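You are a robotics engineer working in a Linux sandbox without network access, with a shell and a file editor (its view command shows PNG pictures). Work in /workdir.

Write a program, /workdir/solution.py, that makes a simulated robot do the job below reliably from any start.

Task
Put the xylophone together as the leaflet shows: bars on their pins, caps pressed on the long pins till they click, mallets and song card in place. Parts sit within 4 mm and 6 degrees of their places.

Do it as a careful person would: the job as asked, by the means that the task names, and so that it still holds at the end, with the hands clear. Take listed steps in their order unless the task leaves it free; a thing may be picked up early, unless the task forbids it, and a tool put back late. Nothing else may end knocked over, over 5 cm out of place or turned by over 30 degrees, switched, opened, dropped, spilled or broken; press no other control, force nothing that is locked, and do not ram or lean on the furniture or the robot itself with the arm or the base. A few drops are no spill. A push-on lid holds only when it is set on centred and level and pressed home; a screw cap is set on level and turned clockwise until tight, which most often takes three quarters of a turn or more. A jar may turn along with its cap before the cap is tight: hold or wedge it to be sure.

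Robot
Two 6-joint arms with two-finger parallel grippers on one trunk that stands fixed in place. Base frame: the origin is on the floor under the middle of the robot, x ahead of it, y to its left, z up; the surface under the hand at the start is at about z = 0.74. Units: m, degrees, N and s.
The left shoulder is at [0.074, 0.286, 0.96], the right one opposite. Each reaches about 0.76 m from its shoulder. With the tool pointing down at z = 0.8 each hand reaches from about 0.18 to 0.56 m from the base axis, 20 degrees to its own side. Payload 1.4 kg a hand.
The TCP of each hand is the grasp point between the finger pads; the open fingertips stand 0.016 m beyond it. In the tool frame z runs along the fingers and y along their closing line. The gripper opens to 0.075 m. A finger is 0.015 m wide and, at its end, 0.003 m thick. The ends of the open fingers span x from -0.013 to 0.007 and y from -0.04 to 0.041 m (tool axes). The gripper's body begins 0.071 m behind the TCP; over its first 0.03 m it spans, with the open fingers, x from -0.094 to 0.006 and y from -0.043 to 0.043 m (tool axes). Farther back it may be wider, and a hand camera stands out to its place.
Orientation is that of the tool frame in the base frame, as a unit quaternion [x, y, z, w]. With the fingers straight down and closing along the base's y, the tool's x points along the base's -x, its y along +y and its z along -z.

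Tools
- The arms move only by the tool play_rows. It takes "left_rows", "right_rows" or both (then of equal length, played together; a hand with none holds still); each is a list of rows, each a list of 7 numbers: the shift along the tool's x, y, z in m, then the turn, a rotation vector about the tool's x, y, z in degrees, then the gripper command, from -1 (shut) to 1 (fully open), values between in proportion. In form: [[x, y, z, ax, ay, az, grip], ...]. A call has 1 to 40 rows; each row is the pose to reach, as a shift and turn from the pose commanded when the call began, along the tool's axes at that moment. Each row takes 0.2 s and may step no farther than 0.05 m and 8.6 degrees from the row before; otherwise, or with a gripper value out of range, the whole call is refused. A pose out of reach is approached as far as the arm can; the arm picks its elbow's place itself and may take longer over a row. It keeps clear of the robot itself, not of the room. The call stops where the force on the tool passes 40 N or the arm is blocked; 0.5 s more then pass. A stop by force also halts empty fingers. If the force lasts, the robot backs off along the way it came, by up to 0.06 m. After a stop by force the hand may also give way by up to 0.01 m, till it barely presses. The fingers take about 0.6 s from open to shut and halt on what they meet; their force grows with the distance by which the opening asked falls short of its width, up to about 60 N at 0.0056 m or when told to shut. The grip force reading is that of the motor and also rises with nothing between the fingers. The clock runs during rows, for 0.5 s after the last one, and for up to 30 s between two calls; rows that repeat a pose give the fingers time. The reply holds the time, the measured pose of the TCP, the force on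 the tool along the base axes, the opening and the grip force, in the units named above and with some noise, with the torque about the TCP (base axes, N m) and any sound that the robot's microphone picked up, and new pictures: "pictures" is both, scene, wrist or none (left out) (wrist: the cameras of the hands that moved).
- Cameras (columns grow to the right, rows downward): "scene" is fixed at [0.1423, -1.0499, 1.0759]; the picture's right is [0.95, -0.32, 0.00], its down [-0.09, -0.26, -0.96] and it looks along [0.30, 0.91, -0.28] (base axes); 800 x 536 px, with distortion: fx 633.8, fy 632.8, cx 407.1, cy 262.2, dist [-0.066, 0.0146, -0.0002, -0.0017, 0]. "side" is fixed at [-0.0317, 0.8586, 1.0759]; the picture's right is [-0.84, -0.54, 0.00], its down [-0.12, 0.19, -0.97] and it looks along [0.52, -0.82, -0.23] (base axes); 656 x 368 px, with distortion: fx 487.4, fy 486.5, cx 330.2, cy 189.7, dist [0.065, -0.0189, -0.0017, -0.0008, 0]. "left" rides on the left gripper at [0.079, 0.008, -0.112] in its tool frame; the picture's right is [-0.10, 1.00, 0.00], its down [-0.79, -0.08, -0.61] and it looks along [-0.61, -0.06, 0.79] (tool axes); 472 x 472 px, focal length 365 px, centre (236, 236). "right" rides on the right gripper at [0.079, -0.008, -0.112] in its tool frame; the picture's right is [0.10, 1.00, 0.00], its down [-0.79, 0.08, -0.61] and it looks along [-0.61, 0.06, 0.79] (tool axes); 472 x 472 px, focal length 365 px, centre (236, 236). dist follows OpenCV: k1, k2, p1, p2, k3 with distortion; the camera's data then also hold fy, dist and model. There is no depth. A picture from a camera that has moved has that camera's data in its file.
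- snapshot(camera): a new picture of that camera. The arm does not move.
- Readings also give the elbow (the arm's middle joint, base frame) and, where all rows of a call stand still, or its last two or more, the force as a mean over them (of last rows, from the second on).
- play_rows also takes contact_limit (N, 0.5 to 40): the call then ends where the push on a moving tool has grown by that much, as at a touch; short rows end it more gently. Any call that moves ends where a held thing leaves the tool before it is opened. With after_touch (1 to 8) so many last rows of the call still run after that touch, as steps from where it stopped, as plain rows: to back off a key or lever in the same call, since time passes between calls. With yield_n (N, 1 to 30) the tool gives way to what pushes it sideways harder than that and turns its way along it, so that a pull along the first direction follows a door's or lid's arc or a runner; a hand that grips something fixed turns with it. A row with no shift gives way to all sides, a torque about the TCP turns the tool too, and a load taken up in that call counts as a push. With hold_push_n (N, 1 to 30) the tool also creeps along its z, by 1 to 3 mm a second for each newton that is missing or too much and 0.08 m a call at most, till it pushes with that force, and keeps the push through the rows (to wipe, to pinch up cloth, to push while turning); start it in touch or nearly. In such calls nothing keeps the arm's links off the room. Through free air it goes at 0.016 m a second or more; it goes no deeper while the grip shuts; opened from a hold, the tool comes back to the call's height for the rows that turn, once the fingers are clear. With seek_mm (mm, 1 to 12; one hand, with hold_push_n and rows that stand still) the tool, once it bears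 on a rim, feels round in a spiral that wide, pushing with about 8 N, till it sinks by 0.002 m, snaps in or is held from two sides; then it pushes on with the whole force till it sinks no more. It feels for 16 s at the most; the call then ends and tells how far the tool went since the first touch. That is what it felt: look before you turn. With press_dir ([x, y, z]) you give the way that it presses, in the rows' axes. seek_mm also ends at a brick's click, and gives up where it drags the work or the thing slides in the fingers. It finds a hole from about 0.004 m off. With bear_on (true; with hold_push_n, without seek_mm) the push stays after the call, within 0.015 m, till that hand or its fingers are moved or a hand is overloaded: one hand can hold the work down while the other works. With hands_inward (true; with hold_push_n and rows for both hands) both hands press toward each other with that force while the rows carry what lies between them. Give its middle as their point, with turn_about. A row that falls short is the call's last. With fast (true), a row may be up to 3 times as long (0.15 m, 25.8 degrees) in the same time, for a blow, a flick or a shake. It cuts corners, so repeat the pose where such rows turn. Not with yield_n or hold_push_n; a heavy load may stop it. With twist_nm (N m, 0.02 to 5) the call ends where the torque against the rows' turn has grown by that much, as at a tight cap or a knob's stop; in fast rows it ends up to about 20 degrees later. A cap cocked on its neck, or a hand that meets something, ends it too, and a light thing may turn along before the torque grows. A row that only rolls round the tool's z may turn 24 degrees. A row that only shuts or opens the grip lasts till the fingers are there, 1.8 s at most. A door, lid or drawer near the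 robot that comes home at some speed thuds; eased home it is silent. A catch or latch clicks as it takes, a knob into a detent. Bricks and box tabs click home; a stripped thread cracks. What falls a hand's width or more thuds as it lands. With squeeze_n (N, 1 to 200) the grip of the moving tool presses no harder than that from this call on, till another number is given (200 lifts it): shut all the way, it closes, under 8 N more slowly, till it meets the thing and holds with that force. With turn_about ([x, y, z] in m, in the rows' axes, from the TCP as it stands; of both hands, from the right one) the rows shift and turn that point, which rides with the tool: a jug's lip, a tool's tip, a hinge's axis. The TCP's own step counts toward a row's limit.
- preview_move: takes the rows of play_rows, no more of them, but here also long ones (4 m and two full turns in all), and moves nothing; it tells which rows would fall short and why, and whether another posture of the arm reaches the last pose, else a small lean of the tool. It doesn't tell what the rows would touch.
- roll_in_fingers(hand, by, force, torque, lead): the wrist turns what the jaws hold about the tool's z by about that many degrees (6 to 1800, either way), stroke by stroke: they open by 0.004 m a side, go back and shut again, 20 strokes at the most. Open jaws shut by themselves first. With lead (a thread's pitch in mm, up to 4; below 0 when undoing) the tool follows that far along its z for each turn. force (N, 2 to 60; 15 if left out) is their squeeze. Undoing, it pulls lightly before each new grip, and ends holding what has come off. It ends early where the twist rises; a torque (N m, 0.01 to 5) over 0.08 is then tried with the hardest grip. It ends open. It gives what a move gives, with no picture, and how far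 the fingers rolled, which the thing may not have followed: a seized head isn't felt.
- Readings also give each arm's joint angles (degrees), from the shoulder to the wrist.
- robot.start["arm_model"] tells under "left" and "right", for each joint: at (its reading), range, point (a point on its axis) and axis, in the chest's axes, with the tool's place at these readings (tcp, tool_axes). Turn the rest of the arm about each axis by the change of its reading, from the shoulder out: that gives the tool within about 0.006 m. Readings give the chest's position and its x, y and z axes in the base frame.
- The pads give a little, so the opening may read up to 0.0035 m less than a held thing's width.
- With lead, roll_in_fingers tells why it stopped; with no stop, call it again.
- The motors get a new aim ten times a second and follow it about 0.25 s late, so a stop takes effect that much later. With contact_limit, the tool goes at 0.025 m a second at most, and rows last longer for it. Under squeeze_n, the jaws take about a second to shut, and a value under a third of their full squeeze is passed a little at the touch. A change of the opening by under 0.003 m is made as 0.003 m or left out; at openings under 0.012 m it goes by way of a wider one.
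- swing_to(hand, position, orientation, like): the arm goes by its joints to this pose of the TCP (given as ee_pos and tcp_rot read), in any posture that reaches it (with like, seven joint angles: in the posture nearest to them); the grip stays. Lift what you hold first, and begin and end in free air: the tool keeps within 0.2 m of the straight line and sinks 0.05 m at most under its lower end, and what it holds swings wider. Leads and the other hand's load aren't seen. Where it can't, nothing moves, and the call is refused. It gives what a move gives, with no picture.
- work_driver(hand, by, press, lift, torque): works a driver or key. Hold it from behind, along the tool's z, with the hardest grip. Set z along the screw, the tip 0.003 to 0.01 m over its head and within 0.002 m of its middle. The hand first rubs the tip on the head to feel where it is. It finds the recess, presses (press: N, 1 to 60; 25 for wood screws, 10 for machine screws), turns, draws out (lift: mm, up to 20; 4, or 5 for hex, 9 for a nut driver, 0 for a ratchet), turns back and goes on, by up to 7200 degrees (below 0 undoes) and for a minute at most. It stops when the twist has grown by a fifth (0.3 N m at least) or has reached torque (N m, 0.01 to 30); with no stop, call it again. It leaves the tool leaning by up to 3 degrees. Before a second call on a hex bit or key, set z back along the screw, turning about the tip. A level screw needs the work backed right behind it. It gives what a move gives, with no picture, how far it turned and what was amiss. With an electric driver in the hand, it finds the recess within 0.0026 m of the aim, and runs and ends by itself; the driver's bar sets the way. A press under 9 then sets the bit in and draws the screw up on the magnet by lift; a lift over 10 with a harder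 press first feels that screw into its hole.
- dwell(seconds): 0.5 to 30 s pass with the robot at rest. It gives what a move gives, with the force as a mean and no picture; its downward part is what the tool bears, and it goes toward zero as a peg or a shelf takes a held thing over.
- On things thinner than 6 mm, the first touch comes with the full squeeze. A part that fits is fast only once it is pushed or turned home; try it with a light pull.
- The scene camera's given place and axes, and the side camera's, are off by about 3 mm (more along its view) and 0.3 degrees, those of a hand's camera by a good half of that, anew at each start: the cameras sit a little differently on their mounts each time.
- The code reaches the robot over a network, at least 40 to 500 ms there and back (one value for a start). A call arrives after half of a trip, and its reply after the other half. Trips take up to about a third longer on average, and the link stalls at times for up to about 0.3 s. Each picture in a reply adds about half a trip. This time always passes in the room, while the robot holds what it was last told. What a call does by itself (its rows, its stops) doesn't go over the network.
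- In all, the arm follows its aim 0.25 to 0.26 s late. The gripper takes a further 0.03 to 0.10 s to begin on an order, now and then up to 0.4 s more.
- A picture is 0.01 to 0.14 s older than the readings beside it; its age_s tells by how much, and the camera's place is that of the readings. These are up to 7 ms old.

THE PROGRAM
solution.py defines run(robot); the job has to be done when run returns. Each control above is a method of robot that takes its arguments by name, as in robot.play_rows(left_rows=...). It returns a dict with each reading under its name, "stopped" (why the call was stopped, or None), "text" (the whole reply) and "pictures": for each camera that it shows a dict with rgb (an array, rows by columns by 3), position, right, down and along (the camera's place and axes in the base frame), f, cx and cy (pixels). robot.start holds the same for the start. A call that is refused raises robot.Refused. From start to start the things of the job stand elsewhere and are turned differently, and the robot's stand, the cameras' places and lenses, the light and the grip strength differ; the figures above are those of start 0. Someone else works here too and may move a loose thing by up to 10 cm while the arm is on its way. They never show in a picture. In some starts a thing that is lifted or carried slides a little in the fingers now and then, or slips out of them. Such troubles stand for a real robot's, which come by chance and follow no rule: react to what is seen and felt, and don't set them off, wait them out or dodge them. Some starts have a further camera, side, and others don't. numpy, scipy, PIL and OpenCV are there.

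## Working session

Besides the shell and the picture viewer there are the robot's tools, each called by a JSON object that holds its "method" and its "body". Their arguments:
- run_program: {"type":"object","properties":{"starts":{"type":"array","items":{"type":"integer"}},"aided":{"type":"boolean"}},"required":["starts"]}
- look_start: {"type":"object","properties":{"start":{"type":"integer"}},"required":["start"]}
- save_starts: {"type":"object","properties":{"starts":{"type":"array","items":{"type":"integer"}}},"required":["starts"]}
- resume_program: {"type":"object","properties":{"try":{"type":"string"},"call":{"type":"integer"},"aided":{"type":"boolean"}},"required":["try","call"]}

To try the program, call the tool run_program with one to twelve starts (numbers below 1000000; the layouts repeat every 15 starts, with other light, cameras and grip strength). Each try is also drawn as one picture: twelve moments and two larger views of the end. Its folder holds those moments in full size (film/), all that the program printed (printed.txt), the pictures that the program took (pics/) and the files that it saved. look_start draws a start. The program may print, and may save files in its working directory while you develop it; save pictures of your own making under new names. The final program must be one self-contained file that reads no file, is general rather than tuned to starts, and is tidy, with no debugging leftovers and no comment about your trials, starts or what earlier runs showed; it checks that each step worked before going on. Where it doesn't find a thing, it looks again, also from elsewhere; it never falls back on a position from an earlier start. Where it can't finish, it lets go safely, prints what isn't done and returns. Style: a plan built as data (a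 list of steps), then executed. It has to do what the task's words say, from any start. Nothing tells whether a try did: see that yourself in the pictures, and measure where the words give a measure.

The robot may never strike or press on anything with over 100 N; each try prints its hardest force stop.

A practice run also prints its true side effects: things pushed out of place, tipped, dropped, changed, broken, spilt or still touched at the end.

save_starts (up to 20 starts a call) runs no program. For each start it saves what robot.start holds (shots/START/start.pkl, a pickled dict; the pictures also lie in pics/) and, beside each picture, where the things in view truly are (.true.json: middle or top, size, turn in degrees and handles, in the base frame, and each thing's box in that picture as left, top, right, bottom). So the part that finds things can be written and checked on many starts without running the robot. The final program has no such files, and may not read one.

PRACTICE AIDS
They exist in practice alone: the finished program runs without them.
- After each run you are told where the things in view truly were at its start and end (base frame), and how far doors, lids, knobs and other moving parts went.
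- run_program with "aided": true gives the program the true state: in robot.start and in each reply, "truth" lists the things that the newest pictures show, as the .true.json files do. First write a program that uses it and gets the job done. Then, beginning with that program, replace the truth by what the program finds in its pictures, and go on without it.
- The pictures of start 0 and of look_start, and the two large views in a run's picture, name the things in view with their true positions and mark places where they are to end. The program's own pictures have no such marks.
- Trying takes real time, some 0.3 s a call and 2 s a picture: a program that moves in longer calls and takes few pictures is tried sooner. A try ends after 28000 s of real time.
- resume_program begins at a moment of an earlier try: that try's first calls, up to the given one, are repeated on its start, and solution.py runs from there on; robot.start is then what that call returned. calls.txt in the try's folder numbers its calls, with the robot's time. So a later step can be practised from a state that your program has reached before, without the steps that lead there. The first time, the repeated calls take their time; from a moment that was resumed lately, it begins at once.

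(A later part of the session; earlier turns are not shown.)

```bash
cd /workdir/dev; cat a_base.py b_things.py
```

```text
"""Puts the toy xylophone together: bars, caps, mallets and song card, in the leaflet's order."""
import cv2
import numpy as np
from scipy.spatial.transform import Rotation as Rot

# ----------------------------------------------------------------------------- geometry

UP = np.array([0.0, 0.0, 1.0])
TABLE = 0.74


def rx(deg):
    c, s = np.cos(np.radians(deg)), np.sin(np.radians(deg))
    return np.array([[1, 0, 0], [0, c, -s], [0, s, c]])


def ry(deg):
    c, s = np.cos(np.radians(deg)), np.sin(np.radians(deg))
    return np.array([[c, 0, s], [0, 1, 0], [-s, 0, c]])


def rz(deg):
    c, s = np.cos(np.radians(deg)), np.sin(np.radians(deg))
    return np.array([[c, -s, 0], [s, c, 0], [0, 0, 1]])


def pose(R=np.eye(3), p=(0, 0, 0)):
    T = np.eye(4)
    T[:3, :3], T[:3, 3] = R, p
    return T


def flat(x, y, yaw=0.0, z=TABLE):
    return pose(rz(yaw), (x, y, z))


def inv(T):
    return pose(T[:3, :3].T, -T[:3, :3].T @ T[:3, 3])


def apply(T, P):
    return np.asarray(P, float) @ T[:3, :3].T + T[:3, 3]


def shifted(T, d):
    return pose(T[:3, :3], T[:3, 3] + d)


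def step6(x):
    """The pose for a shift (m) and a rotation vector (rad)."""
    return pose(cv2.Rodrigues(np.array(x[3:], float))[0], x[:3])


def rotvec(R):
    return Rot.from_matrix(R).as_rotvec()


def vector6(T):
    return np.r_[T[:3, 3], rotvec(T[:3, :3])]


def skew(v):
    return np.array([[0, -v[2], v[1]], [v[2], 0, -v[0]], [-v[1], v[0], 0]])


def adjoint(T):
    A = np.zeros((6, 6))
    A[:3, :3] = A[3:, 3:] = T[:3, :3]
    A[:3, 3:] = skew(T[:3, 3]) @ T[:3, :3]
    return A


def yaw_of(T):
    return np.degrees(np.arctan2(T[1, 0], T[0, 0]))


def wrap(deg, period=360.0):
    return (deg + period / 2) % period - period / 2


def norm(v):
    return np.linalg.norm(v, axis=-1)


def unit(v):
    return v / (np.linalg.norm(v, axis=-1, keepdims=True) + 1e-12)


def tool_rot(heading, tilt, lean=0.0):
    """Fingers down, the camera behind them; tilt leans the fingers toward the heading."""
    return rz(heading) @ ry(-tilt) @ rx(lean) @ np.diag([-1.0, 1.0, -1.0])


# ----------------------------------------------------------------------------- the arms' kinematics

SIDE = {"left": 1.0, "right": -1.0}
PAN_AXIS = {hand: np.array([0.06, 0.3 * s, 0.96]) for hand, s in SIDE.items()}
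L_SHOULDER, L_UPPER, L_FORE, L_RISE, L_WRIST, L_HAND, L_OFF = 0.02, 0.264, 0.245, 0.06, 0.074, 0.1664, 0.044
LIMITS = np.array([[-148, 173], [-88, 118], [2, 175], [-88, 88], [2, 178], [-118, 118]], float)
STIFFNESS = np.array([80.0, 80.0, 80.0, 10.0, 10.0, 10.0])
TOOL_AXES = np.array([[0, 0, 1.0], [0, 1, 0], [-1, 0, 0]])
MOUNT = {"left": pose(Rot.from_quat([-0.2173, -0.2395, 0.701, 0.6357]).as_matrix(), (0.079, 0.0076, -0.1124)),
         "right": pose(Rot.from_quat([-0.2395, -0.2173, 0.6357, 0.701]).as_matrix(), (0.079, -0.0076, -0.1124))}


def chain(hand, q):
    """The tool's pose, and a point on each joint's axis with that axis."""
    s, p = SIDE[hand], PAN_AXIS[hand]
    R = rz(-s * q[0])
    points, axes = [p], [-s * UP]
    for link, angle in (((L_SHOULDER, 0, 0), q[1]), ((0, 0, L_UPPER), q[2] - 90), ((L_FORE, 0, L_RISE), q[3])):
        p = p + R @ link
        points.append(p)
        axes.append(R[:, 1])
        R = R @ ry(angle)
    p = p + L_WRIST * R[:, 0]
    axes.append(s * R[:, 2])
    R = R @ rz(s * (q[4] - 90))
    axes.append(-s * R[:, 0])
    R = R @ rx(-s * q[5])
    return pose(R @ TOOL_AXES, p + R @ (L_HAND, 0, -L_OFF)), np.array(points + [p, p]), np.array(axes)


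def forward(hand, q):
    return chain(hand, q)[0]


def inverse(hand, T):
    """Joint angles for a tool pose or a stack of them; NaN where it is out of reach."""
    s, R = SIDE[hand], T[..., :3, :3]
    w = T[..., :3, 3] - L_OFF * R[..., 0] - L_HAND * R[..., 2] - PAN_AXIS[hand]
    pan = np.arctan2(w[..., 1], w[..., 0])
    out = np.cos(pan)[..., None] * R[..., 0, :] + np.sin(pan)[..., None] * R[..., 1, :]
    across = np.cos(pan)[..., None] * R[..., 1, :] - np.sin(pan)[..., None] * R[..., 0, :]
    pitch = np.arctan2(-R[..., 2, 2], out[..., 2])
    yaw = np.arcsin(np.clip(across[..., 2], -1, 1))
    normal = np.sin(pitch)[..., None] * out + np.cos(pitch)[..., None] * R[..., 2, :]
    roll = np.arctan2(normal[..., 1], -normal[..., 0])
    r = np.hypot(w[..., 0], w[..., 1]) - L_SHOULDER - L_WRIST * np.cos(pitch)
    h = w[..., 2] + L_WRIST * np.sin(pitch)
    fore = np.hypot(L_FORE, L_RISE)
    c = (r * r + h * h - L_UPPER ** 2 - fore ** 2) / (2 * L_UPPER * fore)
    bend = np.arccos(np.where(np.abs(c) <= 1, c, np.nan))
    shoulder = np.arctan2(r, h) - np.arctan2(fore * np.sin(bend), L_UPPER + fore * np.cos(bend))
    elbow = bend + np.arctan2(L_RISE, L_FORE)
    return np.degrees(np.stack([-s * pan, shoulder, elbow, pitch - shoulder - elbow + np.pi / 2,
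                                s * yaw + np.pi / 2, -s * roll], -1))


def margin(q):
    """Degrees to the nearest joint limit."""
    return np.nan_to_num(np.minimum(q - LIMITS[:, 0], LIMITS[:, 1] - q).min(-1), nan=-999.0)


def jacobian(hand, q):
    T, points, axes = chain(hand, q)
    return np.r_[np.cross(axes, T[:3, 3] - points).T, axes.T]


def gravity_torque(hand, q):
    T, p, axes = chain(hand, q)
    masses = np.array([0, 1.5, 1.0, 0.45, 0.4, 0.7])
    centres = np.array([p[0], (p[1] + p[2]) / 2, (p[2] + p[3]) / 2, (p[3] + p[4]) / 2, p[4],
                        apply(T, (-0.035, 0, -0.1))])
    moments = np.cumsum((masses[:, None] * centres)[::-1], 0)[::-1] - np.cumsum(masses[::-1])[::-1, None] * p
    return -9.81 * (moments[:, 1] * axes[:, 0] - moments[:, 0] * axes[:, 1])


# ----------------------------------------------------------------------------- the things and their shapes

COLOURS = ["red", "orange", "yellow", "green", "teal", "blue", "purple", "pink"]
BAR_WIDTH, BAR_HEIGHT, HOLE_RADIUS = 0.024, 0.011, 0.0034
CAP_RADIUS, CAP_CROWN, CAP_SHOULDER, CAP_HEIGHT = 0.0075, 0.0052, 0.0108, 0.014
BALL_RADIUS, HANDLE_RADIUS, HANDLE_END = 0.0105, 0.0055, -0.1435
CARD_HALF = np.array([0.05, 0.002, 0.035])
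BOARD_TOP, FELT_TOP, SHORT_PIN_TOP, LONG_PIN_TOP, CAP_SEAT = 0.0138, 0.0357, 0.049, 0.058, 0.049
BARS_V, CRADLES_U, CRADLES_V, CRADLE_FLOOR = 0.015, (-0.126, -0.03, 0.03, 0.126), -0.0937, 0.0233
SLOT = np.array([0.0805, 0.1053, BOARD_TOP])


def bar_length(i):
    return 0.150 - 0.007 * i


def pin_place(i, long):
    """Where pin i stands on the frame. The frame's x runs from the red bar to the pink one."""
    return np.array([-0.14 + 0.04 * i, BARS_V + (0.28 if long else -0.28) * bar_length(i),
                     LONG_PIN_TOP if long else SHORT_PIN_TOP])


class Box:
    def __init__(self, centre, half, yaw=0.0):
        self.T, self.half = pose(rz(yaw), centre), np.array(half, float)
        self.corners = apply(self.T, self.half * [(x, y, z) for x in (-1, 1) for y in (-1, 1) for z in (-1, 1)])

    def distance(self, points):
        """Signed distance of points, which are given in the axes of the box's thing."""
        d = np.abs((points - self.T[:3, 3]) @ self.T[:3, :3]) - self.half
        return norm(np.maximum(d, 0)) + np.minimum(d.max(-1), 0)


def box_edges(box, spacing=0.003):
    """Points on a box's edges, each with the edge's run and the normals of the two faces that meet there."""
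    rows, R = [], box.T[:3, :3].T
    for a in range(3):
        n = int(2 * box.half[a] / spacing + 0.5)
        for t in (np.arange(n) * 2 + 1) / max(n, 1) - 1:
            rows += [(box.T[:3, 3] + t * box.half[a] * R[a] + b * box.half[a - 1] + c * box.half[a - 2], R[a], b, c)
                     for b in (-R[a - 1], R[a - 1]) for c in (-R[a - 2], R[a - 2])]
    return rows


def round_edges(profile, centre=(0, 0, 0), count=24, sides=()):
    """The same for an upright turned shape. The profile runs over its faces, as radius and height.

    sides are further points of the profile, on upright faces, that show where these turn away from the eye.
    """
    profile, rows = np.array([(r, 0, z) for r, z in profile]), []
    normals = np.cross((0, 1, 0), unit(np.diff(profile, axis=0)))
    for angle in np.arange(count) * 360 / count:
        R, before, after = rz(angle), rz(angle - 180 / count), rz(angle + 180 / count)
        rows += [(centre + R @ p, R[:, 1], R @ b, R @ c) for p, b, c in zip(profile[1:], normals, normals[1:])]
        rows += [(centre + R @ (r, 0, z), UP, before[:, 0], after[:, 0]) for r, z in sides]
    return rows


class Outline:
    """Called with an eye, it gives the points that show as edges, their run and their outward way.

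    With creases these include the edges between two faces that the eye sees.
    """

    def __init__(self, material, rows, creases=False):
        self.material, self.rows, self.creases = material, np.array(rows).transpose(1, 0, 2), creases

    def __call__(self, eye):
        point, run, b, c = self.rows
        low, high = np.sort([(unit(eye - point) * normal).sum(1) for normal in (b, c)], 0)
        on = (low < 0) & (high > 0) | self.creases & (low > 0.12)
        return point[on], run[on], (b + c)[on]


class BallOutline:
    def __init__(self, material, radius):
        self.material, self.radius = material, radius

    def __call__(self, eye):
        a = unit(np.cross(eye, (0.6, 0.8, 0.01)))
        b = np.cross(unit(eye), a)
        turn = np.linspace(0, 2 * np.pi, 24, endpoint=False)[:, None]
        out = np.cos(turn) * a + np.sin(turn) * b
        return self.radius * out, np.cross(unit(eye), out), out


class RodOutline:
    """Both sides and the far end of a rod along x."""

    def __init__(self, material, radius, start, end):
        self.material, self.radius, self.end = material, radius, end
        self.axis = np.outer(np.linspace(start, end + 0.004, 28), (1, 0, 0))

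    def __call__(self, eye):
        x = np.array([1.0, 0, 0])
        side = unit(np.cross(eye, x))
        rim = np.cross(x, side) * np.sign(eye[0] - self.end) * self.radius + self.end * x
        n = len(self.axis)
        return (np.r_[self.axis + self.radius * side, self.axis - self.radius * side,
                      rim + np.outer((-0.001, 0, 0.001), side)],
                np.array([x] * 2 * n + [side] * 3), np.array([side] * n + [-side] * n + [-x] * 3))


def ring(radius, z, n=24):
    turn = np.linspace(0, 2 * np.pi, n, endpoint=False)
    return np.c_[radius * np.cos(turn), radius * np.sin(turn), np.full(n, z)]


class Thing:
    """Something on the table, at the pose T. Boxes bound it. A camera finds it by its outlines, which go by
    colour, and from near by its details, which go by contrast. seat is its pose on the frame once it is there."""

    def __init__(self, name, kind, boxes, outlines=(), details=(), index=0):
        self.name, self.kind, self.index = name, kind, index
        self.boxes, self.outlines, self.details = boxes, list(outlines), list(details)
        self.T = self.seat = None


def make_bar(i):
    box = Box((0, 0, BAR_HEIGHT / 2), (bar_length(i) / 2, BAR_WIDTH / 2, BAR_HEIGHT / 2))
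    holes = [row for x in (-0.28, 0.28) for row in round_edges(
        [(0.01, BAR_HEIGHT), (HOLE_RADIUS, BAR_HEIGHT), (HOLE_RADIUS, 0)], (x * bar_length(i), 0, 0), 20)]
    return Thing(COLOURS[i] + " bar", "bar", [box], [Outline(COLOURS[i], box_edges(box))], [Outline(None, holes, True)], i)


def make_cap(i):
    box = Box((0, 0, CAP_HEIGHT / 2), (CAP_RADIUS, CAP_RADIUS, CAP_HEIGHT / 2))
    profile = [(0, 0), (CAP_RADIUS, 0), (CAP_RADIUS, CAP_SHOULDER), (CAP_CROWN, CAP_HEIGHT), (0, CAP_HEIGHT)]
    sides = [(CAP_RADIUS, z) for z in np.linspace(0.002, CAP_SHOULDER - 0.001, 4)]
    bright = round_edges([(0, CAP_SHOULDER - 0.001), (CAP_RADIUS, CAP_SHOULDER), (0, CAP_SHOULDER + 0.001)])
    return Thing(f"cap {i + 1}", "cap", [box], [Outline("white", bright)],
                 [Outline(None, round_edges(profile, count=36, sides=sides))], i)


def make_mallet(i):
    boxes = [Box((0, 0, 0), [BALL_RADIUS] * 3),
             Box((HANDLE_END / 2, 0, 0), (-HANDLE_END / 2, HANDLE_RADIUS, HANDLE_RADIUS))]
    outlines = [BallOutline("red", BALL_RADIUS), RodOutline("wood", HANDLE_RADIUS, -0.022, HANDLE_END)]
    return Thing(f"mallet {i + 1}", "mallet", boxes, outlines, index=i)


def make_card():
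    box = Box((0, 0, CARD_HALF[2]), CARD_HALF)
    return Thing("song card", "card", [box], [Outline("white", box_edges(box))])


def slot_boxes(x, y, z):
    return [Box((x, y + s * 0.0057, z + 0.0068), (0.035, 0.0032, 0.0068)) for s in (-1, 1)] + \
           [Box((x + s * 0.0554, y, z + 0.0046), (0.0028, 0.0087, 0.0046)) for s in (-1, 1)]


def make_frame():
    board = Box((0, 0, 0.0082), (0.175, 0.12, 0.0056))
    rails = [Box((0, BARS_V + s * 0.0353, 0.0247), (0.165, 0.007, 0.011), -s * 2.81) for s in (-1, 1)]
    felts = [Box(rail.T[:3, 3] + 0.0103 * UP, (0.165, 0.007, 0.0007), yaw_of(rail.T)) for rail in rails]
    blocks = slot_boxes(*SLOT) + [Box((u, CRADLES_V + s * 0.0105, 0.0234), (0.005, 0.0035, 0.0096))
                                  for u in CRADLES_U for s in (-1, 1)]
    floors = [Box((u, CRADLES_V, 0.0185), (0.005, 0.007, 0.0048)) for u in CRADLES_U]
    tips = [pin_place(i, long) for i in range(8) for long in (False, True)]
    pins = [Box(tip * (1, 1, 0.5), (0.002, 0.002, tip[2] / 2)) for tip in tips]
    pin_edges = [row for tip in tips for row in round_edges([(0.0024, -0.0024), (0.0012, 0), (0, 0)], tip, 12,
                                                            [(0.0024, z) for z in np.linspace(-0.0025, -0.01, 6)])]
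    outlines = [Outline("warm", box_edges(board, 0.006)), Outline("felt", [r for f in felts for r in box_edges(f, 0.004)])]
    details = [Outline(None, pin_edges), Outline(None, [row for box in blocks for row in box_edges(box, 0.004)], True)]
    return Thing("frame", "frame", [board, *rails, *blocks, *floors, *pins], outlines, details)


def make_stand():
    base = Box((0, 0, 0.003), (0.0675, 0.025, 0.003))
    return Thing("card stand", "fixture", [base] + slot_boxes(0, 0, 0.006), [Outline("warm", box_edges(base))])


def make_rack():
    base = Box((0, 0, 0.003), (0.0575, 0.0425, 0.003))
    posts = [Box((x, 0, 0.013), (0.01, 0.04, 0.013)) for x in (-0.046, 0.046)]
    return Thing("mallet rack", "fixture", [base] + posts, [Outline("warm", box_edges(base))])


def make_leaflet():
    """It leans back from its foot, along its x."""
    return Thing("leaflet", "fixture", [Box((0.09 + 0.025 * k, 0, 0.045 * k + 0.0225), (0.1, 0.23, 0.0225)) for k in range(6)])
```

```bash
cd /workdir/dev; cat c_vision.py
```

```text
# ----------------------------------------------------------------------------- pictures

# Material: lowest and highest hue in degrees, and least saturation, with the table balanced to grey.
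MATERIALS = {"red": (-8, 9, 0.42), "orange": (15, 30, 0.67), "yellow": (41, 63, 0.53), "green": (86, 120, 0.28),
             "teal": (163, 187, 0.27), "blue": (202, 229, 0.3), "purple": (252, 294, 0.22), "pink": (-42, -8, 0.19),
             "felt": (-12, 12, 0.3), "wood": (28, 62, 0.2), "warm": (14, 64, 0.24)}


def ramp(x, low, high):
    return np.clip((x - low) / (high - low), 0, 1)


def hue_and_saturation(rgb):
    hsv = cv2.cvtColor(rgb, cv2.COLOR_RGB2HSV)
    return (hsv[..., 0] + 50) % 360 - 50, hsv[..., 1] * hsv[..., 2] / (hsv[..., 2] + 3)


def likeness(hue, saturation, material):
    low, high, least = MATERIALS[material]
    return ramp(np.minimum(hue - low, high - hue), -2, 2) * ramp(saturation, least - 0.04, least + 0.04)


def finger_hulls(opening):
    """Convex point sets, in the tool frame, that cover the fingers and the gripper's body."""
    hulls = []
    for s in (-1, 1):
        tip, middle, top = ([(x, s * (opening / 2 + y), z) for x in (back, 0.006) for y in (0, thick)]
                            for back, thick, z in ((-0.006, 0.003, 0.016), (-0.029, 0.008, -0.008), (-0.08, 0.029, -0.06)))
        hulls += [tip + middle, middle + top]
    return hulls + [[(x, y, z) for x in (-0.094, 0.007) for y in (-0.05, 0.05) for z in (-0.062, -0.11)]]


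class Look:
    """One picture of a hand camera, with the joint angles that it was taken at."""

    def __init__(self, arm, picture, opening):
        self.arm, self.raw = arm, np.asarray(picture["rgb"])
        self.f, self.centre = picture["f"], np.array([picture["cx"], picture["cy"]]) - 0.3
        self.size = np.array(self.raw.shape[1::-1])
        axes = Rot.from_matrix(np.array([picture[k] for k in ("right", "down", "along")]).T).as_matrix()
        self.q = inverse(arm.hand, pose(axes, picture["position"]) @ inv(MOUNT[arm.hand]))
        self.slack = arm.slack
        self.gripper = np.zeros(self.raw.shape[:2], np.uint8)
        for hull in finger_hulls(opening):
            self.paint(self.gripper, apply(inv(MOUNT[arm.hand]), hull))
        self.gripper[int(self.centre[1] + 0.42 * self.f):] = 1
        self.gripper = cv2.dilate(self.gripper, np.ones((13, 13), np.uint8))
        self.camera = arm.camera(self.q, self.slack)

    @property
    def rgb(self):
        return self.raw * self.arm.balance

    def pixels(self, X):
        return X[..., :2] / np.maximum(X[..., 2:], 0.01) * self.f + self.centre

    def project(self, points):
        return self.pixels(apply(inv(self.camera), points))

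    def on_plane(self, uv, z):
        rays = np.c_[(np.asarray(uv, float) - self.centre) / self.f, np.ones(len(uv))] @ self.camera[:3, :3].T
        return self.camera[:3, 3] + rays * (z - self.camera[2, 3]) / np.minimum(rays[:, 2:], -0.02)

    def paint(self, mask, X):
        if X[:, 2].max() > 0.02:
            cv2.fillConvexPoly(mask, cv2.convexHull(np.round(self.pixels(X)).astype(np.int32)), 1)

    def covered(self, things):
        """The pixels that the gripper or these things hide."""
        if not things:
            return self.gripper
        mask = np.zeros_like(self.gripper)
        for thing in things:
            for box in thing.boxes:
                self.paint(mask, apply(inv(self.camera) @ thing.T, box.corners))
        return cv2.dilate(mask, np.ones((7, 7), np.uint8)) | self.gripper

    def clear(self, uv, mask, border=4):
        ok = (uv.min(-1) > border) & ((self.size - uv).min(-1) > border + 1)
        ok[ok] = mask[np.round(uv[ok][:, 1]).astype(int), np.round(uv[ok][:, 0]).astype(int)] == 0
        return ok

    def table_pixels(self):
        uv = np.stack(np.meshgrid(*[np.arange(8, n - 8, 8) for n in self.size]), -1).reshape(-1, 2)
        where, rgb = self.on_plane(uv, TABLE), self.raw[uv[:, 1], uv[:, 0]] + 1.0
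        return rgb[self.clear(uv, self.gripper) & (np.abs(where[:, :2] - (0.44, 0.1)) < (0.24, 0.55)).all(1)
                   & (np.ptp(rgb, axis=1) < 0.25 * rgb.max(1))]

    def table_level(self):
        rgb = self.table_pixels()
        return np.median(rgb) if len(rgb) > 20 else 140.0

    def sample(self, uv):
        uv = uv.astype(np.float32)
        return cv2.remap(self.raw, uv[..., 0], uv[..., 1], cv2.INTER_LINEAR,
                         borderMode=cv2.BORDER_REPLICATE) * self.arm.balance


def find_edges(look, uv, normal, reach, material, mask):
    """How far along each normal the material ends, in pixels; NaN where it shows no clean edge."""
    steps = np.arange(-reach - 3, reach + 4)
    line = uv[:, None] + steps[:, None] * normal[:, None]
    along = normal[:, None, ::-1] * (1, -1)
    colour = (look.sample(line) + look.sample(line + along) + look.sample(line - along)) / 3
    hue, saturation = hue_and_saturation(colour)
    if material == "white":
        level = np.log(colour.min(-1) + 10)
        score = np.minimum(4 * (level[:, 1:-5] - level[:, 5:-1]), 1) * (saturation[:, 1:-5] < 0.22)
        score += 0.5 * (level[:, 2:-4] - level[:, 4:-2]) * (score > 0)
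    else:
        like = likeness(hue, saturation, material)
        score = (like[:, :-6] + like[:, 1:-5] + like[:, 2:-4] - like[:, 4:-2] - like[:, 5:-1] - like[:, 6:]) / 3
    free = look.clear(line, mask, 1)
    score = score * (free[:, :-6] & free[:, 6:])
    best = np.argmax(score - 0.25 * np.abs(steps[3:-3]) / reach, 1)
    rows = np.arange(len(uv))
    window = colour[rows[:, None], best[:, None] + np.arange(7)]
    inside, outside = window[:, :2].mean(1), window[:, -2:].mean(1)
    if material == "white":
        slope = np.maximum(-np.diff(window.min(-1), axis=1), 0) ** 2
        offset = slope @ np.arange(-2.5, 3) / (slope.sum(1) + 1e-6)
    else:
        apart = inside - unit(outside) * (inside * unit(outside)).sum(1, keepdims=True)
        share = (window * apart[:, None]).sum(-1) / ((apart * apart).sum(1)[:, None] + 1e-6)
        offset = np.clip(share[:, 1:-1], 0, 1).sum(1) - 2.5
    return np.where(score[rows, best] > 0.55, steps[3:-3][best] + offset, np.nan)


def contrast(look, uv, normal):
    """How much the colour changes across these pixels."""
    a, b = (np.log(look.sample(uv + side * normal) + 15) for side in (-0.75, 0.75))
    return norm(a - b)


def find_contrast(look, uv, normal, reach):
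    """How far along each normal the nearest strong edge of any kind lies; NaN where there is none."""
    steps = np.arange(-reach - 0.5, reach + 1, 0.5)
    strength = contrast(look, uv[:, None] + steps[:, None] * normal[:, None], normal[:, None])
    best = 1 + np.argmax((strength * (1 - 0.5 * (steps / reach) ** 2))[:, 1:-1], 1)
    before, peak, after = (strength[np.arange(len(uv)), best + k] for k in (-1, 0, 1))
    offset = steps[best] + 0.25 * (before - after) / (before - 2 * peak + after - 1e-9)
    return np.where((peak > 0.1) & (peak >= np.maximum(before, after)), offset, np.nan)


def hidden(points, eye, boxes):
    """Which points lie behind one of the boxes, given as pose and half size, as seen from the eye."""
    T, half = np.array([inv(T) for T, _ in boxes]), np.array([half for _, half in boxes])[:, None]
    start = np.einsum("bij,nj->bni", T[:, :3, :3], points) + T[:, None, :3, 3]
    way = (T[:, :3, :3] @ eye + T[:, :3, 3])[:, None] - start + 1e-12
    first, last = np.sort([(-half - start) / way, (half - start) / way], 0)
    return (np.maximum(first.max(-1), 0) < np.minimum(last.min(-1), 1)).any(0)


class Fit:
    """A thing as one picture shows it: its pose in the camera, how sure that is, and how much of it was seen."""

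    def __init__(self, look, thing, in_camera, information, seen, expected):
        self.look, self.thing, self.in_camera, self.information = look, thing, in_camera, information
        self.seen, self.share = seen, seen / max(expected, 1)
        self.T = look.camera @ in_camera


def project_outline(look, outline, Z):
    """The points of an outline that lie before the camera, their pixels and their outward normals there."""
    points, run, out = outline(inv(Z)[:3, 3])
    uv = look.pixels(apply(Z, points))
    normal = unit(look.pixels(apply(Z, points + 1e-4 * run)) - uv)[:, ::-1] * (1, -1)
    normal *= np.where(((look.pixels(apply(Z, points + 1e-4 * out)) - uv) * normal).sum(1, keepdims=True) < 0, -1, 1)
    depth = apply(Z, points)[:, 2]
    ok = (depth > 0.04) & (depth < (1.0 if outline.material else 0.26))
    return points[ok], uv[ok], normal[ok]


def match_outline(look, thing, outline, Z, reach, others, mask):
    """Rows of a model point, the pixel where it is found or NaN, the normal, and whether that went by colour."""
    points, uv, normal = project_outline(look, outline, Z)
    ok = look.clear(uv + 3 * normal, mask) & look.clear(uv - 3 * normal, mask)
    if outline.material is None:
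        ok = look.clear(uv, look.gripper)
        boxes = [(box.T, box.half - 0.0006) for box in thing.boxes if thing.kind == "frame"]
        boxes += [(inv(look.camera @ Z) @ other.T @ box.T, box.half + 0.001) for other in others for box in other.boxes]
        if boxes and ok.any():
            ok[ok] = ~hidden(points[ok], inv(Z)[:3, 3], boxes)
    if not ok.any():
        return np.zeros((0, 8))
    points, uv, normal = points[ok], uv[ok], normal[ok]
    offset = (find_edges(look, uv, normal, reach, outline.material, mask) if outline.material
              else find_contrast(look, uv, normal, reach))
    return np.c_[points, uv + offset[:, None] * normal, normal, np.full(len(uv), outline.material is not None)]


def fit_thing(look, thing, T, spread, reaches=(10, 5, 3), others=(), by_colour=True):
    """Moves the pose T until the thing's edges lie on the picture's. The others may hide parts of it.

    spread is the covariance of T, or its six standard deviations, in the thing's own axes.
    """
    prior = np.linalg.inv(spread if np.ndim(spread) == 2 else np.diag(np.square(spread)))
    mask = look.covered(others)
    Z = start = inv(look.camera) @ T
    swell = 0.0
    for reach in reaches:
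        outlines = thing.outlines * by_colour + thing.details * (reach <= 4)
        expected = np.concatenate([match_outline(look, thing, o, Z, reach, others, mask) for o in outlines])
        matches = expected[np.isfinite(expected[:, 3])]
        if len(matches) < 8:
            return None
        points, target, normal, coloured = matches[:, :3], matches[:, 3:5], matches[:, 5:7], matches[:, 7]
        for scale in np.geomspace(max(reach / 2, 1.0), max(reach / 8, 0.7), 5):
            X = apply(Z, points)
            miss = ((look.pixels(X) - target) * normal).sum(1) + swell * coloured
            slope = np.c_[normal, -(normal * X[:, :2]).sum(1) / X[:, 2]] * look.f / X[:, 2:] @ Z[:3, :3]
            J = np.c_[slope, np.cross(points, slope), coloured]
            weight = 1 / (1 + (miss / scale) ** 2) ** 2
            H = J.T @ (J * weight[:, None]) + np.diag([0] * 6 + [8.0])
            gradient = J.T @ (weight * miss) + np.r_[prior @ vector6(inv(start) @ Z), 8.0 * swell]
            move = -np.linalg.solve(H + np.pad(prior, (0, 1)), gradient)
            Z, swell = Z @ step6(move[:6]), swell + move[6]
    information = H[:6, :6] - np.outer(H[:6, 6], H[6, :6]) / H[6, 6]
    fit = Fit(look, thing, Z, information, int((np.abs(miss[coloured == by_colour]) < 1.3).sum()),
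              (expected[:, 7] == by_colour).sum())
    fit.debug = (points, target, normal, coloured, miss, swell)
    return fit


def best_match(look, thing, poses):
    """The one of these nearby poses whose details lie best on the picture's edges, and how well."""
    scores = []
    for T in poses:
        _, uv, normal = (np.concatenate(part) for part in
                         zip(*[project_outline(look, o, inv(look.camera) @ T) for o in thing.details]))
        strength = contrast(look, uv[None], normal[None])[0] * look.clear(uv, look.gripper) if len(uv) else [0]
        scores.append(np.minimum(strength, 0.3).mean())
    return poses[np.argmax(scores)], max(scores)


# ----------------------------------------------------------------------------- the table from above

CELL, GRID_ORIGIN, GRID_SHAPE = 0.003, np.array([0.15, -0.75]), (550, 250)
CELLS = GRID_ORIGIN + CELL * np.stack(np.meshgrid(np.arange(GRID_SHAPE[1]), np.arange(GRID_SHAPE[0])), -1)


def from_above(look, height):
    """A picture laid onto a level plane: the cells that it covers, their colours, and how well it sees each."""
    first = np.maximum(((look.camera[1::-1, 3] - GRID_ORIGIN[::-1] - 0.6) / CELL).astype(int), 0)
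    region = np.s_[first[0]:first[0] + int(1.2 / CELL), first[1]:]
    C = inv(look.camera)
    X = CELLS[region].astype(np.float32) @ C[:3, :2].T.astype(np.float32) + np.float32(apply(C, UP * (TABLE + height)))
    uv, distance = look.pixels(X), norm(X)
    seen = look.clear(uv, look.gripper, 2) & (X[..., 2] > 0.03) & (distance < 0.65)
    return region, look.sample(uv), seen * (look.camera[2, 3] - TABLE - height) / distance ** 4


class TopView:
    """What several pictures show on a level plane."""

    def __init__(self, looks, height):
        rows, numbers = [], np.arange(np.prod(GRID_SHAPE)).reshape(GRID_SHAPE)
        for look in looks:
            region, rgb, weight = from_above(look, height)
            seen = weight > 0
            rows.append([numbers[region][seen], weight[seen], rgb.min(-1)[seen] / look.table_level()]
                        + [part[seen] for part in hue_and_saturation(rgb)])
        self.cells, self.weight, self.white, self.hue, self.saturation = map(np.concatenate, zip(*rows))

    def average(self, like):
        """From -1 for no to 1 for yes, for each cell; 0 where no picture saw it."""
        total, weight = (np.bincount(self.cells, w, np.prod(GRID_SHAPE)) for w in (self.weight * (2 * like - 1), self.weight))
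        return np.float32(total / (weight + 0.2)).reshape(GRID_SHAPE)

    def of(self, *materials):
        return self.average(np.max([ramp(self.white, 1.2, 1.4) if m == "white" else likeness(self.hue, self.saturation, m)
                                    for m in materials], 0))


def footprint(thing, grow=0.0, T=None):
    """The cells under a thing."""
    mask = np.zeros(GRID_SHAPE, np.uint8)
    for box in thing.boxes:
        corners = apply(thing.T if T is None else T, Box(box.T[:3, 3], box.half + grow, yaw_of(box.T)).corners)
        cv2.fillConvexPoly(mask, cv2.convexHull(np.round((corners[:, :2] - GRID_ORIGIN) / CELL).astype(np.int32)), 1)
    return mask > 0


def search_shape(layers, angles, allowed=None, count=1):
    """Best level poses for a pattern. Each layer is an evidence map, a box in the pattern, a rim and a weight."""
    radius = int(max(norm(box.corners[:, :2]).max() + rim for _, box, rim, _ in layers) / CELL) + 1
    grid = CELL * np.stack(np.meshgrid(np.arange(-radius, radius + 1), np.arange(-radius, radius + 1), [0]), -1)[:, :, 0]
    best, best_angle = np.full(GRID_SHAPE, -9.0), np.zeros(GRID_SHAPE)
    for angle in angles:
        score = 0
        for layer, box, rim, weight in layers:
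            local = (grid @ rz(angle) - box.T[:3, 3]) @ box.T[:3, :3]
            outside = (np.abs(local[..., :2]) - box.half[:2]).max(-1)
            inner, band = ramp(outside, CELL / 2, -CELL / 2), 1.0 * ((outside > CELL / 2) & (outside < rim))
            kernel = inner / inner.sum() - band / max(band.sum(), 1)
            score = score + weight / 2 * cv2.filter2D(layer, -1, kernel, borderType=cv2.BORDER_CONSTANT)
        best_angle[score > best] = angle
        best = np.maximum(best, score)
    if allowed is not None:
        best[~allowed] = -9
    found = []
    for _ in range(count):
        cell = np.unravel_index(best.argmax(), GRID_SHAPE)
        found.append((best[cell], flat(*CELLS[cell], best_angle[cell])))
        best[norm(CELLS - CELLS[cell]) < 0.02] = -9
    return found


def cap_evidence(looks, height=0.012):
    """For each cell, how much brighter a white disc there is than most of what lies around it."""
    total, weights = np.zeros(GRID_SHAPE), np.full(GRID_SHAPE, 0.2)
    around = np.round(ring(0.014, 0, 8)[:, :2] / CELL).astype(int)
    for look in looks:
        region, rgb, weight = from_above(look, height)
        rgb = cv2.blur(rgb, (3, 3))
        white = rgb.min(-1)
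        rim = np.sort([np.roll(white, tuple(d), (0, 1)) for d in around], 0)[-3]
        weight = weight * cv2.erode((weight > 0).astype(np.uint8), np.ones((5, 5), np.uint8))
        brighter = white / np.maximum(rim, 0.8 * look.table_level()) - 1
        total[region] += weight * np.clip(brighter, 0, 0.4) * (hue_and_saturation(rgb)[1] < 0.15)
        weights[region] += weight
    return total / weights


# ----------------------------------------------------------------------------- calibration

# What an arm's readings leave out: joint offsets, its foot's pose, its camera's pose, sag per N m, and backlash.
ERROR_MEAN = np.r_[np.zeros(8), -0.003, np.radians([0, -0.85, 0]), np.zeros(6),
                   np.radians([0, 0.08, 0, 0.3, 0, 0]), np.radians([-0.09, -0.07, -0.02, -0.06, -0.19, -0.13])]
ERROR_SPREAD = np.r_[np.radians([0.5, 1, 1.5, 3, 2, 3]), 0.011, 0.004, 0.005, np.radians([0.3, 0.4, 0.1]),
                     [0.002] * 3, np.radians([0.2] * 3), np.radians([0.01, 0.08, 0.2, 0.6, 0.6, 0.5]),
                     np.radians([0.05] * 6)]
VIEW_NOISE = np.diag(np.r_[[0.0004] * 3, np.radians([0.1] * 3)] ** 2)
LEVEL_MOVES = np.eye(6)[:, [0, 1, 5]]


class ArmModel:
    """Tells where an arm's tool and camera truly are for given readings. slack is each joint's last way, -1 to 1."""

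    def __init__(self, hand):
        self.hand, self.errors = hand, ERROR_MEAN.copy()
        self.slack, self.balance = np.zeros(6), np.ones(3, np.float32)

    def foot(self):
        return pose(p=PAN_AXIS[self.hand]) @ step6(self.errors[6:12]) @ pose(p=-PAN_AXIS[self.hand])

    def bend(self, q, slack):
        e = self.errors
        return np.degrees(e[:6] + e[18:24] * gravity_torque(self.hand, q) + e[24:] * slack)

    def tool(self, q, slack=0.0):
        return self.foot() @ forward(self.hand, q + self.bend(q, slack))

    def camera(self, q, slack=0.0):
        return self.tool(q, slack) @ self.mount()

    def mount(self):
        return MOUNT[self.hand] @ step6(self.errors[12:18])

    def camera_slopes(self, q, slack):
        """How the camera moves with each of the errors, as twists in the base frame."""
        _, points, axes = chain(self.hand, q + self.bend(q, slack))
        joints = adjoint(self.foot()) @ np.r_[np.cross(points, axes).T, axes.T]
        return np.c_[joints, adjoint(pose(p=PAN_AXIS[self.hand])), adjoint(self.camera(q, slack)),
                     joints * gravity_torque(self.hand, q), joints * slack]

    def angles(self, T, slack=0.0):
        """The readings at which the tool truly has the pose T."""
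        bent = q = inverse(self.hand, inv(self.foot()) @ T)
        for _ in range(2):
            q = bent - self.bend(q, slack)
        return q


def fit_weight(fit):
    """A fit's information once the unsteadiness of the arm is allowed for."""
    A = adjoint(inv(fit.in_camera))
    return np.linalg.solve(np.eye(6) + fit.information @ A @ VIEW_NOISE @ A.T, fit.information)


def calibrate(arms, fits):
    """Adjusts the arms' errors, and the poses of the things lying flat on the table, to agree with all fits."""
    things = list({fit.thing.name: fit.thing for fit in fits}.values())
    n = len(ERROR_SPREAD)
    size = n * len(arms) + 3 * len(things)
    weights = [fit_weight(fit) for fit in fits]
    for scale in (3000.0, 1000.0, 300.0, 100.0, 30.0, 30.0):
        prior = np.r_[np.tile(ERROR_SPREAD ** -2, len(arms)), np.ones(3 * len(things))]
        H = np.diag(prior)
        gradient = prior * np.r_[np.concatenate([a.errors - ERROR_MEAN for a in arms]), np.zeros(3 * len(things))]
        views = {v: (v.arm.camera(v.q, v.slack), v.arm.camera_slopes(v.q, v.slack)) for v in {f.look for f in fits}}
        for fit, weight in zip(fits, weights):
            camera, slopes = views[fit.look]
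            miss = vector6(inv(camera @ fit.in_camera) @ fit.thing.T)
            J = np.zeros((6, size))
            J[:, n * arms.index(fit.look.arm):][:, :n] = -adjoint(inv(fit.thing.T)) @ slopes
            J[:, n * len(arms) + 3 * things.index(fit.thing):][:, :3] = LEVEL_MOVES
            fit.miss = miss @ weight @ miss
            weight = weight / (1 + fit.miss / scale)
            H += J.T @ weight @ J
            gradient += J.T @ weight @ miss
        move = -np.linalg.solve(H, gradient)
        for k, arm in enumerate(arms):
            arm.errors = arm.errors + move[n * k:][:n]
        for k, thing in enumerate(things):
            thing.T = thing.T @ step6(LEVEL_MOVES @ move[n * len(arms) + 3 * k:][:3])


def balance_colours(arm, looks):
    """Finds the gains that make the table grey in this arm's camera."""
    rgb = np.concatenate([look.table_pixels() for look in looks if look.arm is arm])
    arm.balance = np.float32(1 / np.median(rgb / rgb.mean(1, keepdims=True), 0))


def first_bar_fits(look, bars):
    """Fits of the bars that lie wholly in a picture, needing only a rough idea of where the camera is."""
    hue, saturation = hue_and_saturation(cv2.GaussianBlur(look.rgb, (0, 0), 1.0))
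    edge = cv2.dilate(np.pad(look.gripper[3:-3, 3:-3], 3, constant_values=1), np.ones((3, 3), np.uint8)) > 0
    fits = []
    for bar in bars:
        blobs = (likeness(hue, saturation, COLOURS[bar.index]) > 0.5).astype(np.uint8)
        count, labels, stats, _ = cv2.connectedComponentsWithStats(blobs)
        for k in range(1, count):
            if stats[k, cv2.CC_STAT_AREA] < 400 or edge[labels == k].any():
                continue
            points = look.on_plane(np.argwhere(labels == k)[:, ::-1], TABLE + BAR_HEIGHT / 2)
            (x, y), (a, b), angle = cv2.minAreaRect(points[:, :2].astype(np.float32))
            if 0.65 < max(a, b) / bar_length(bar.index) < 1.5 and min(a, b) < 0.06 and 0.1 < x < 0.95:
                T = flat(x, y, angle + 90 * (b > a))
                fit = fit_thing(look, bar, T, [0.04] * 3 + [0.08] * 3, (20, 10, 5, 3))
                if fit and fit.share > 0.75 and abs(fit.T[2, 3] - TABLE) < 0.05:
                    fits.append(fit)
    return fits
```

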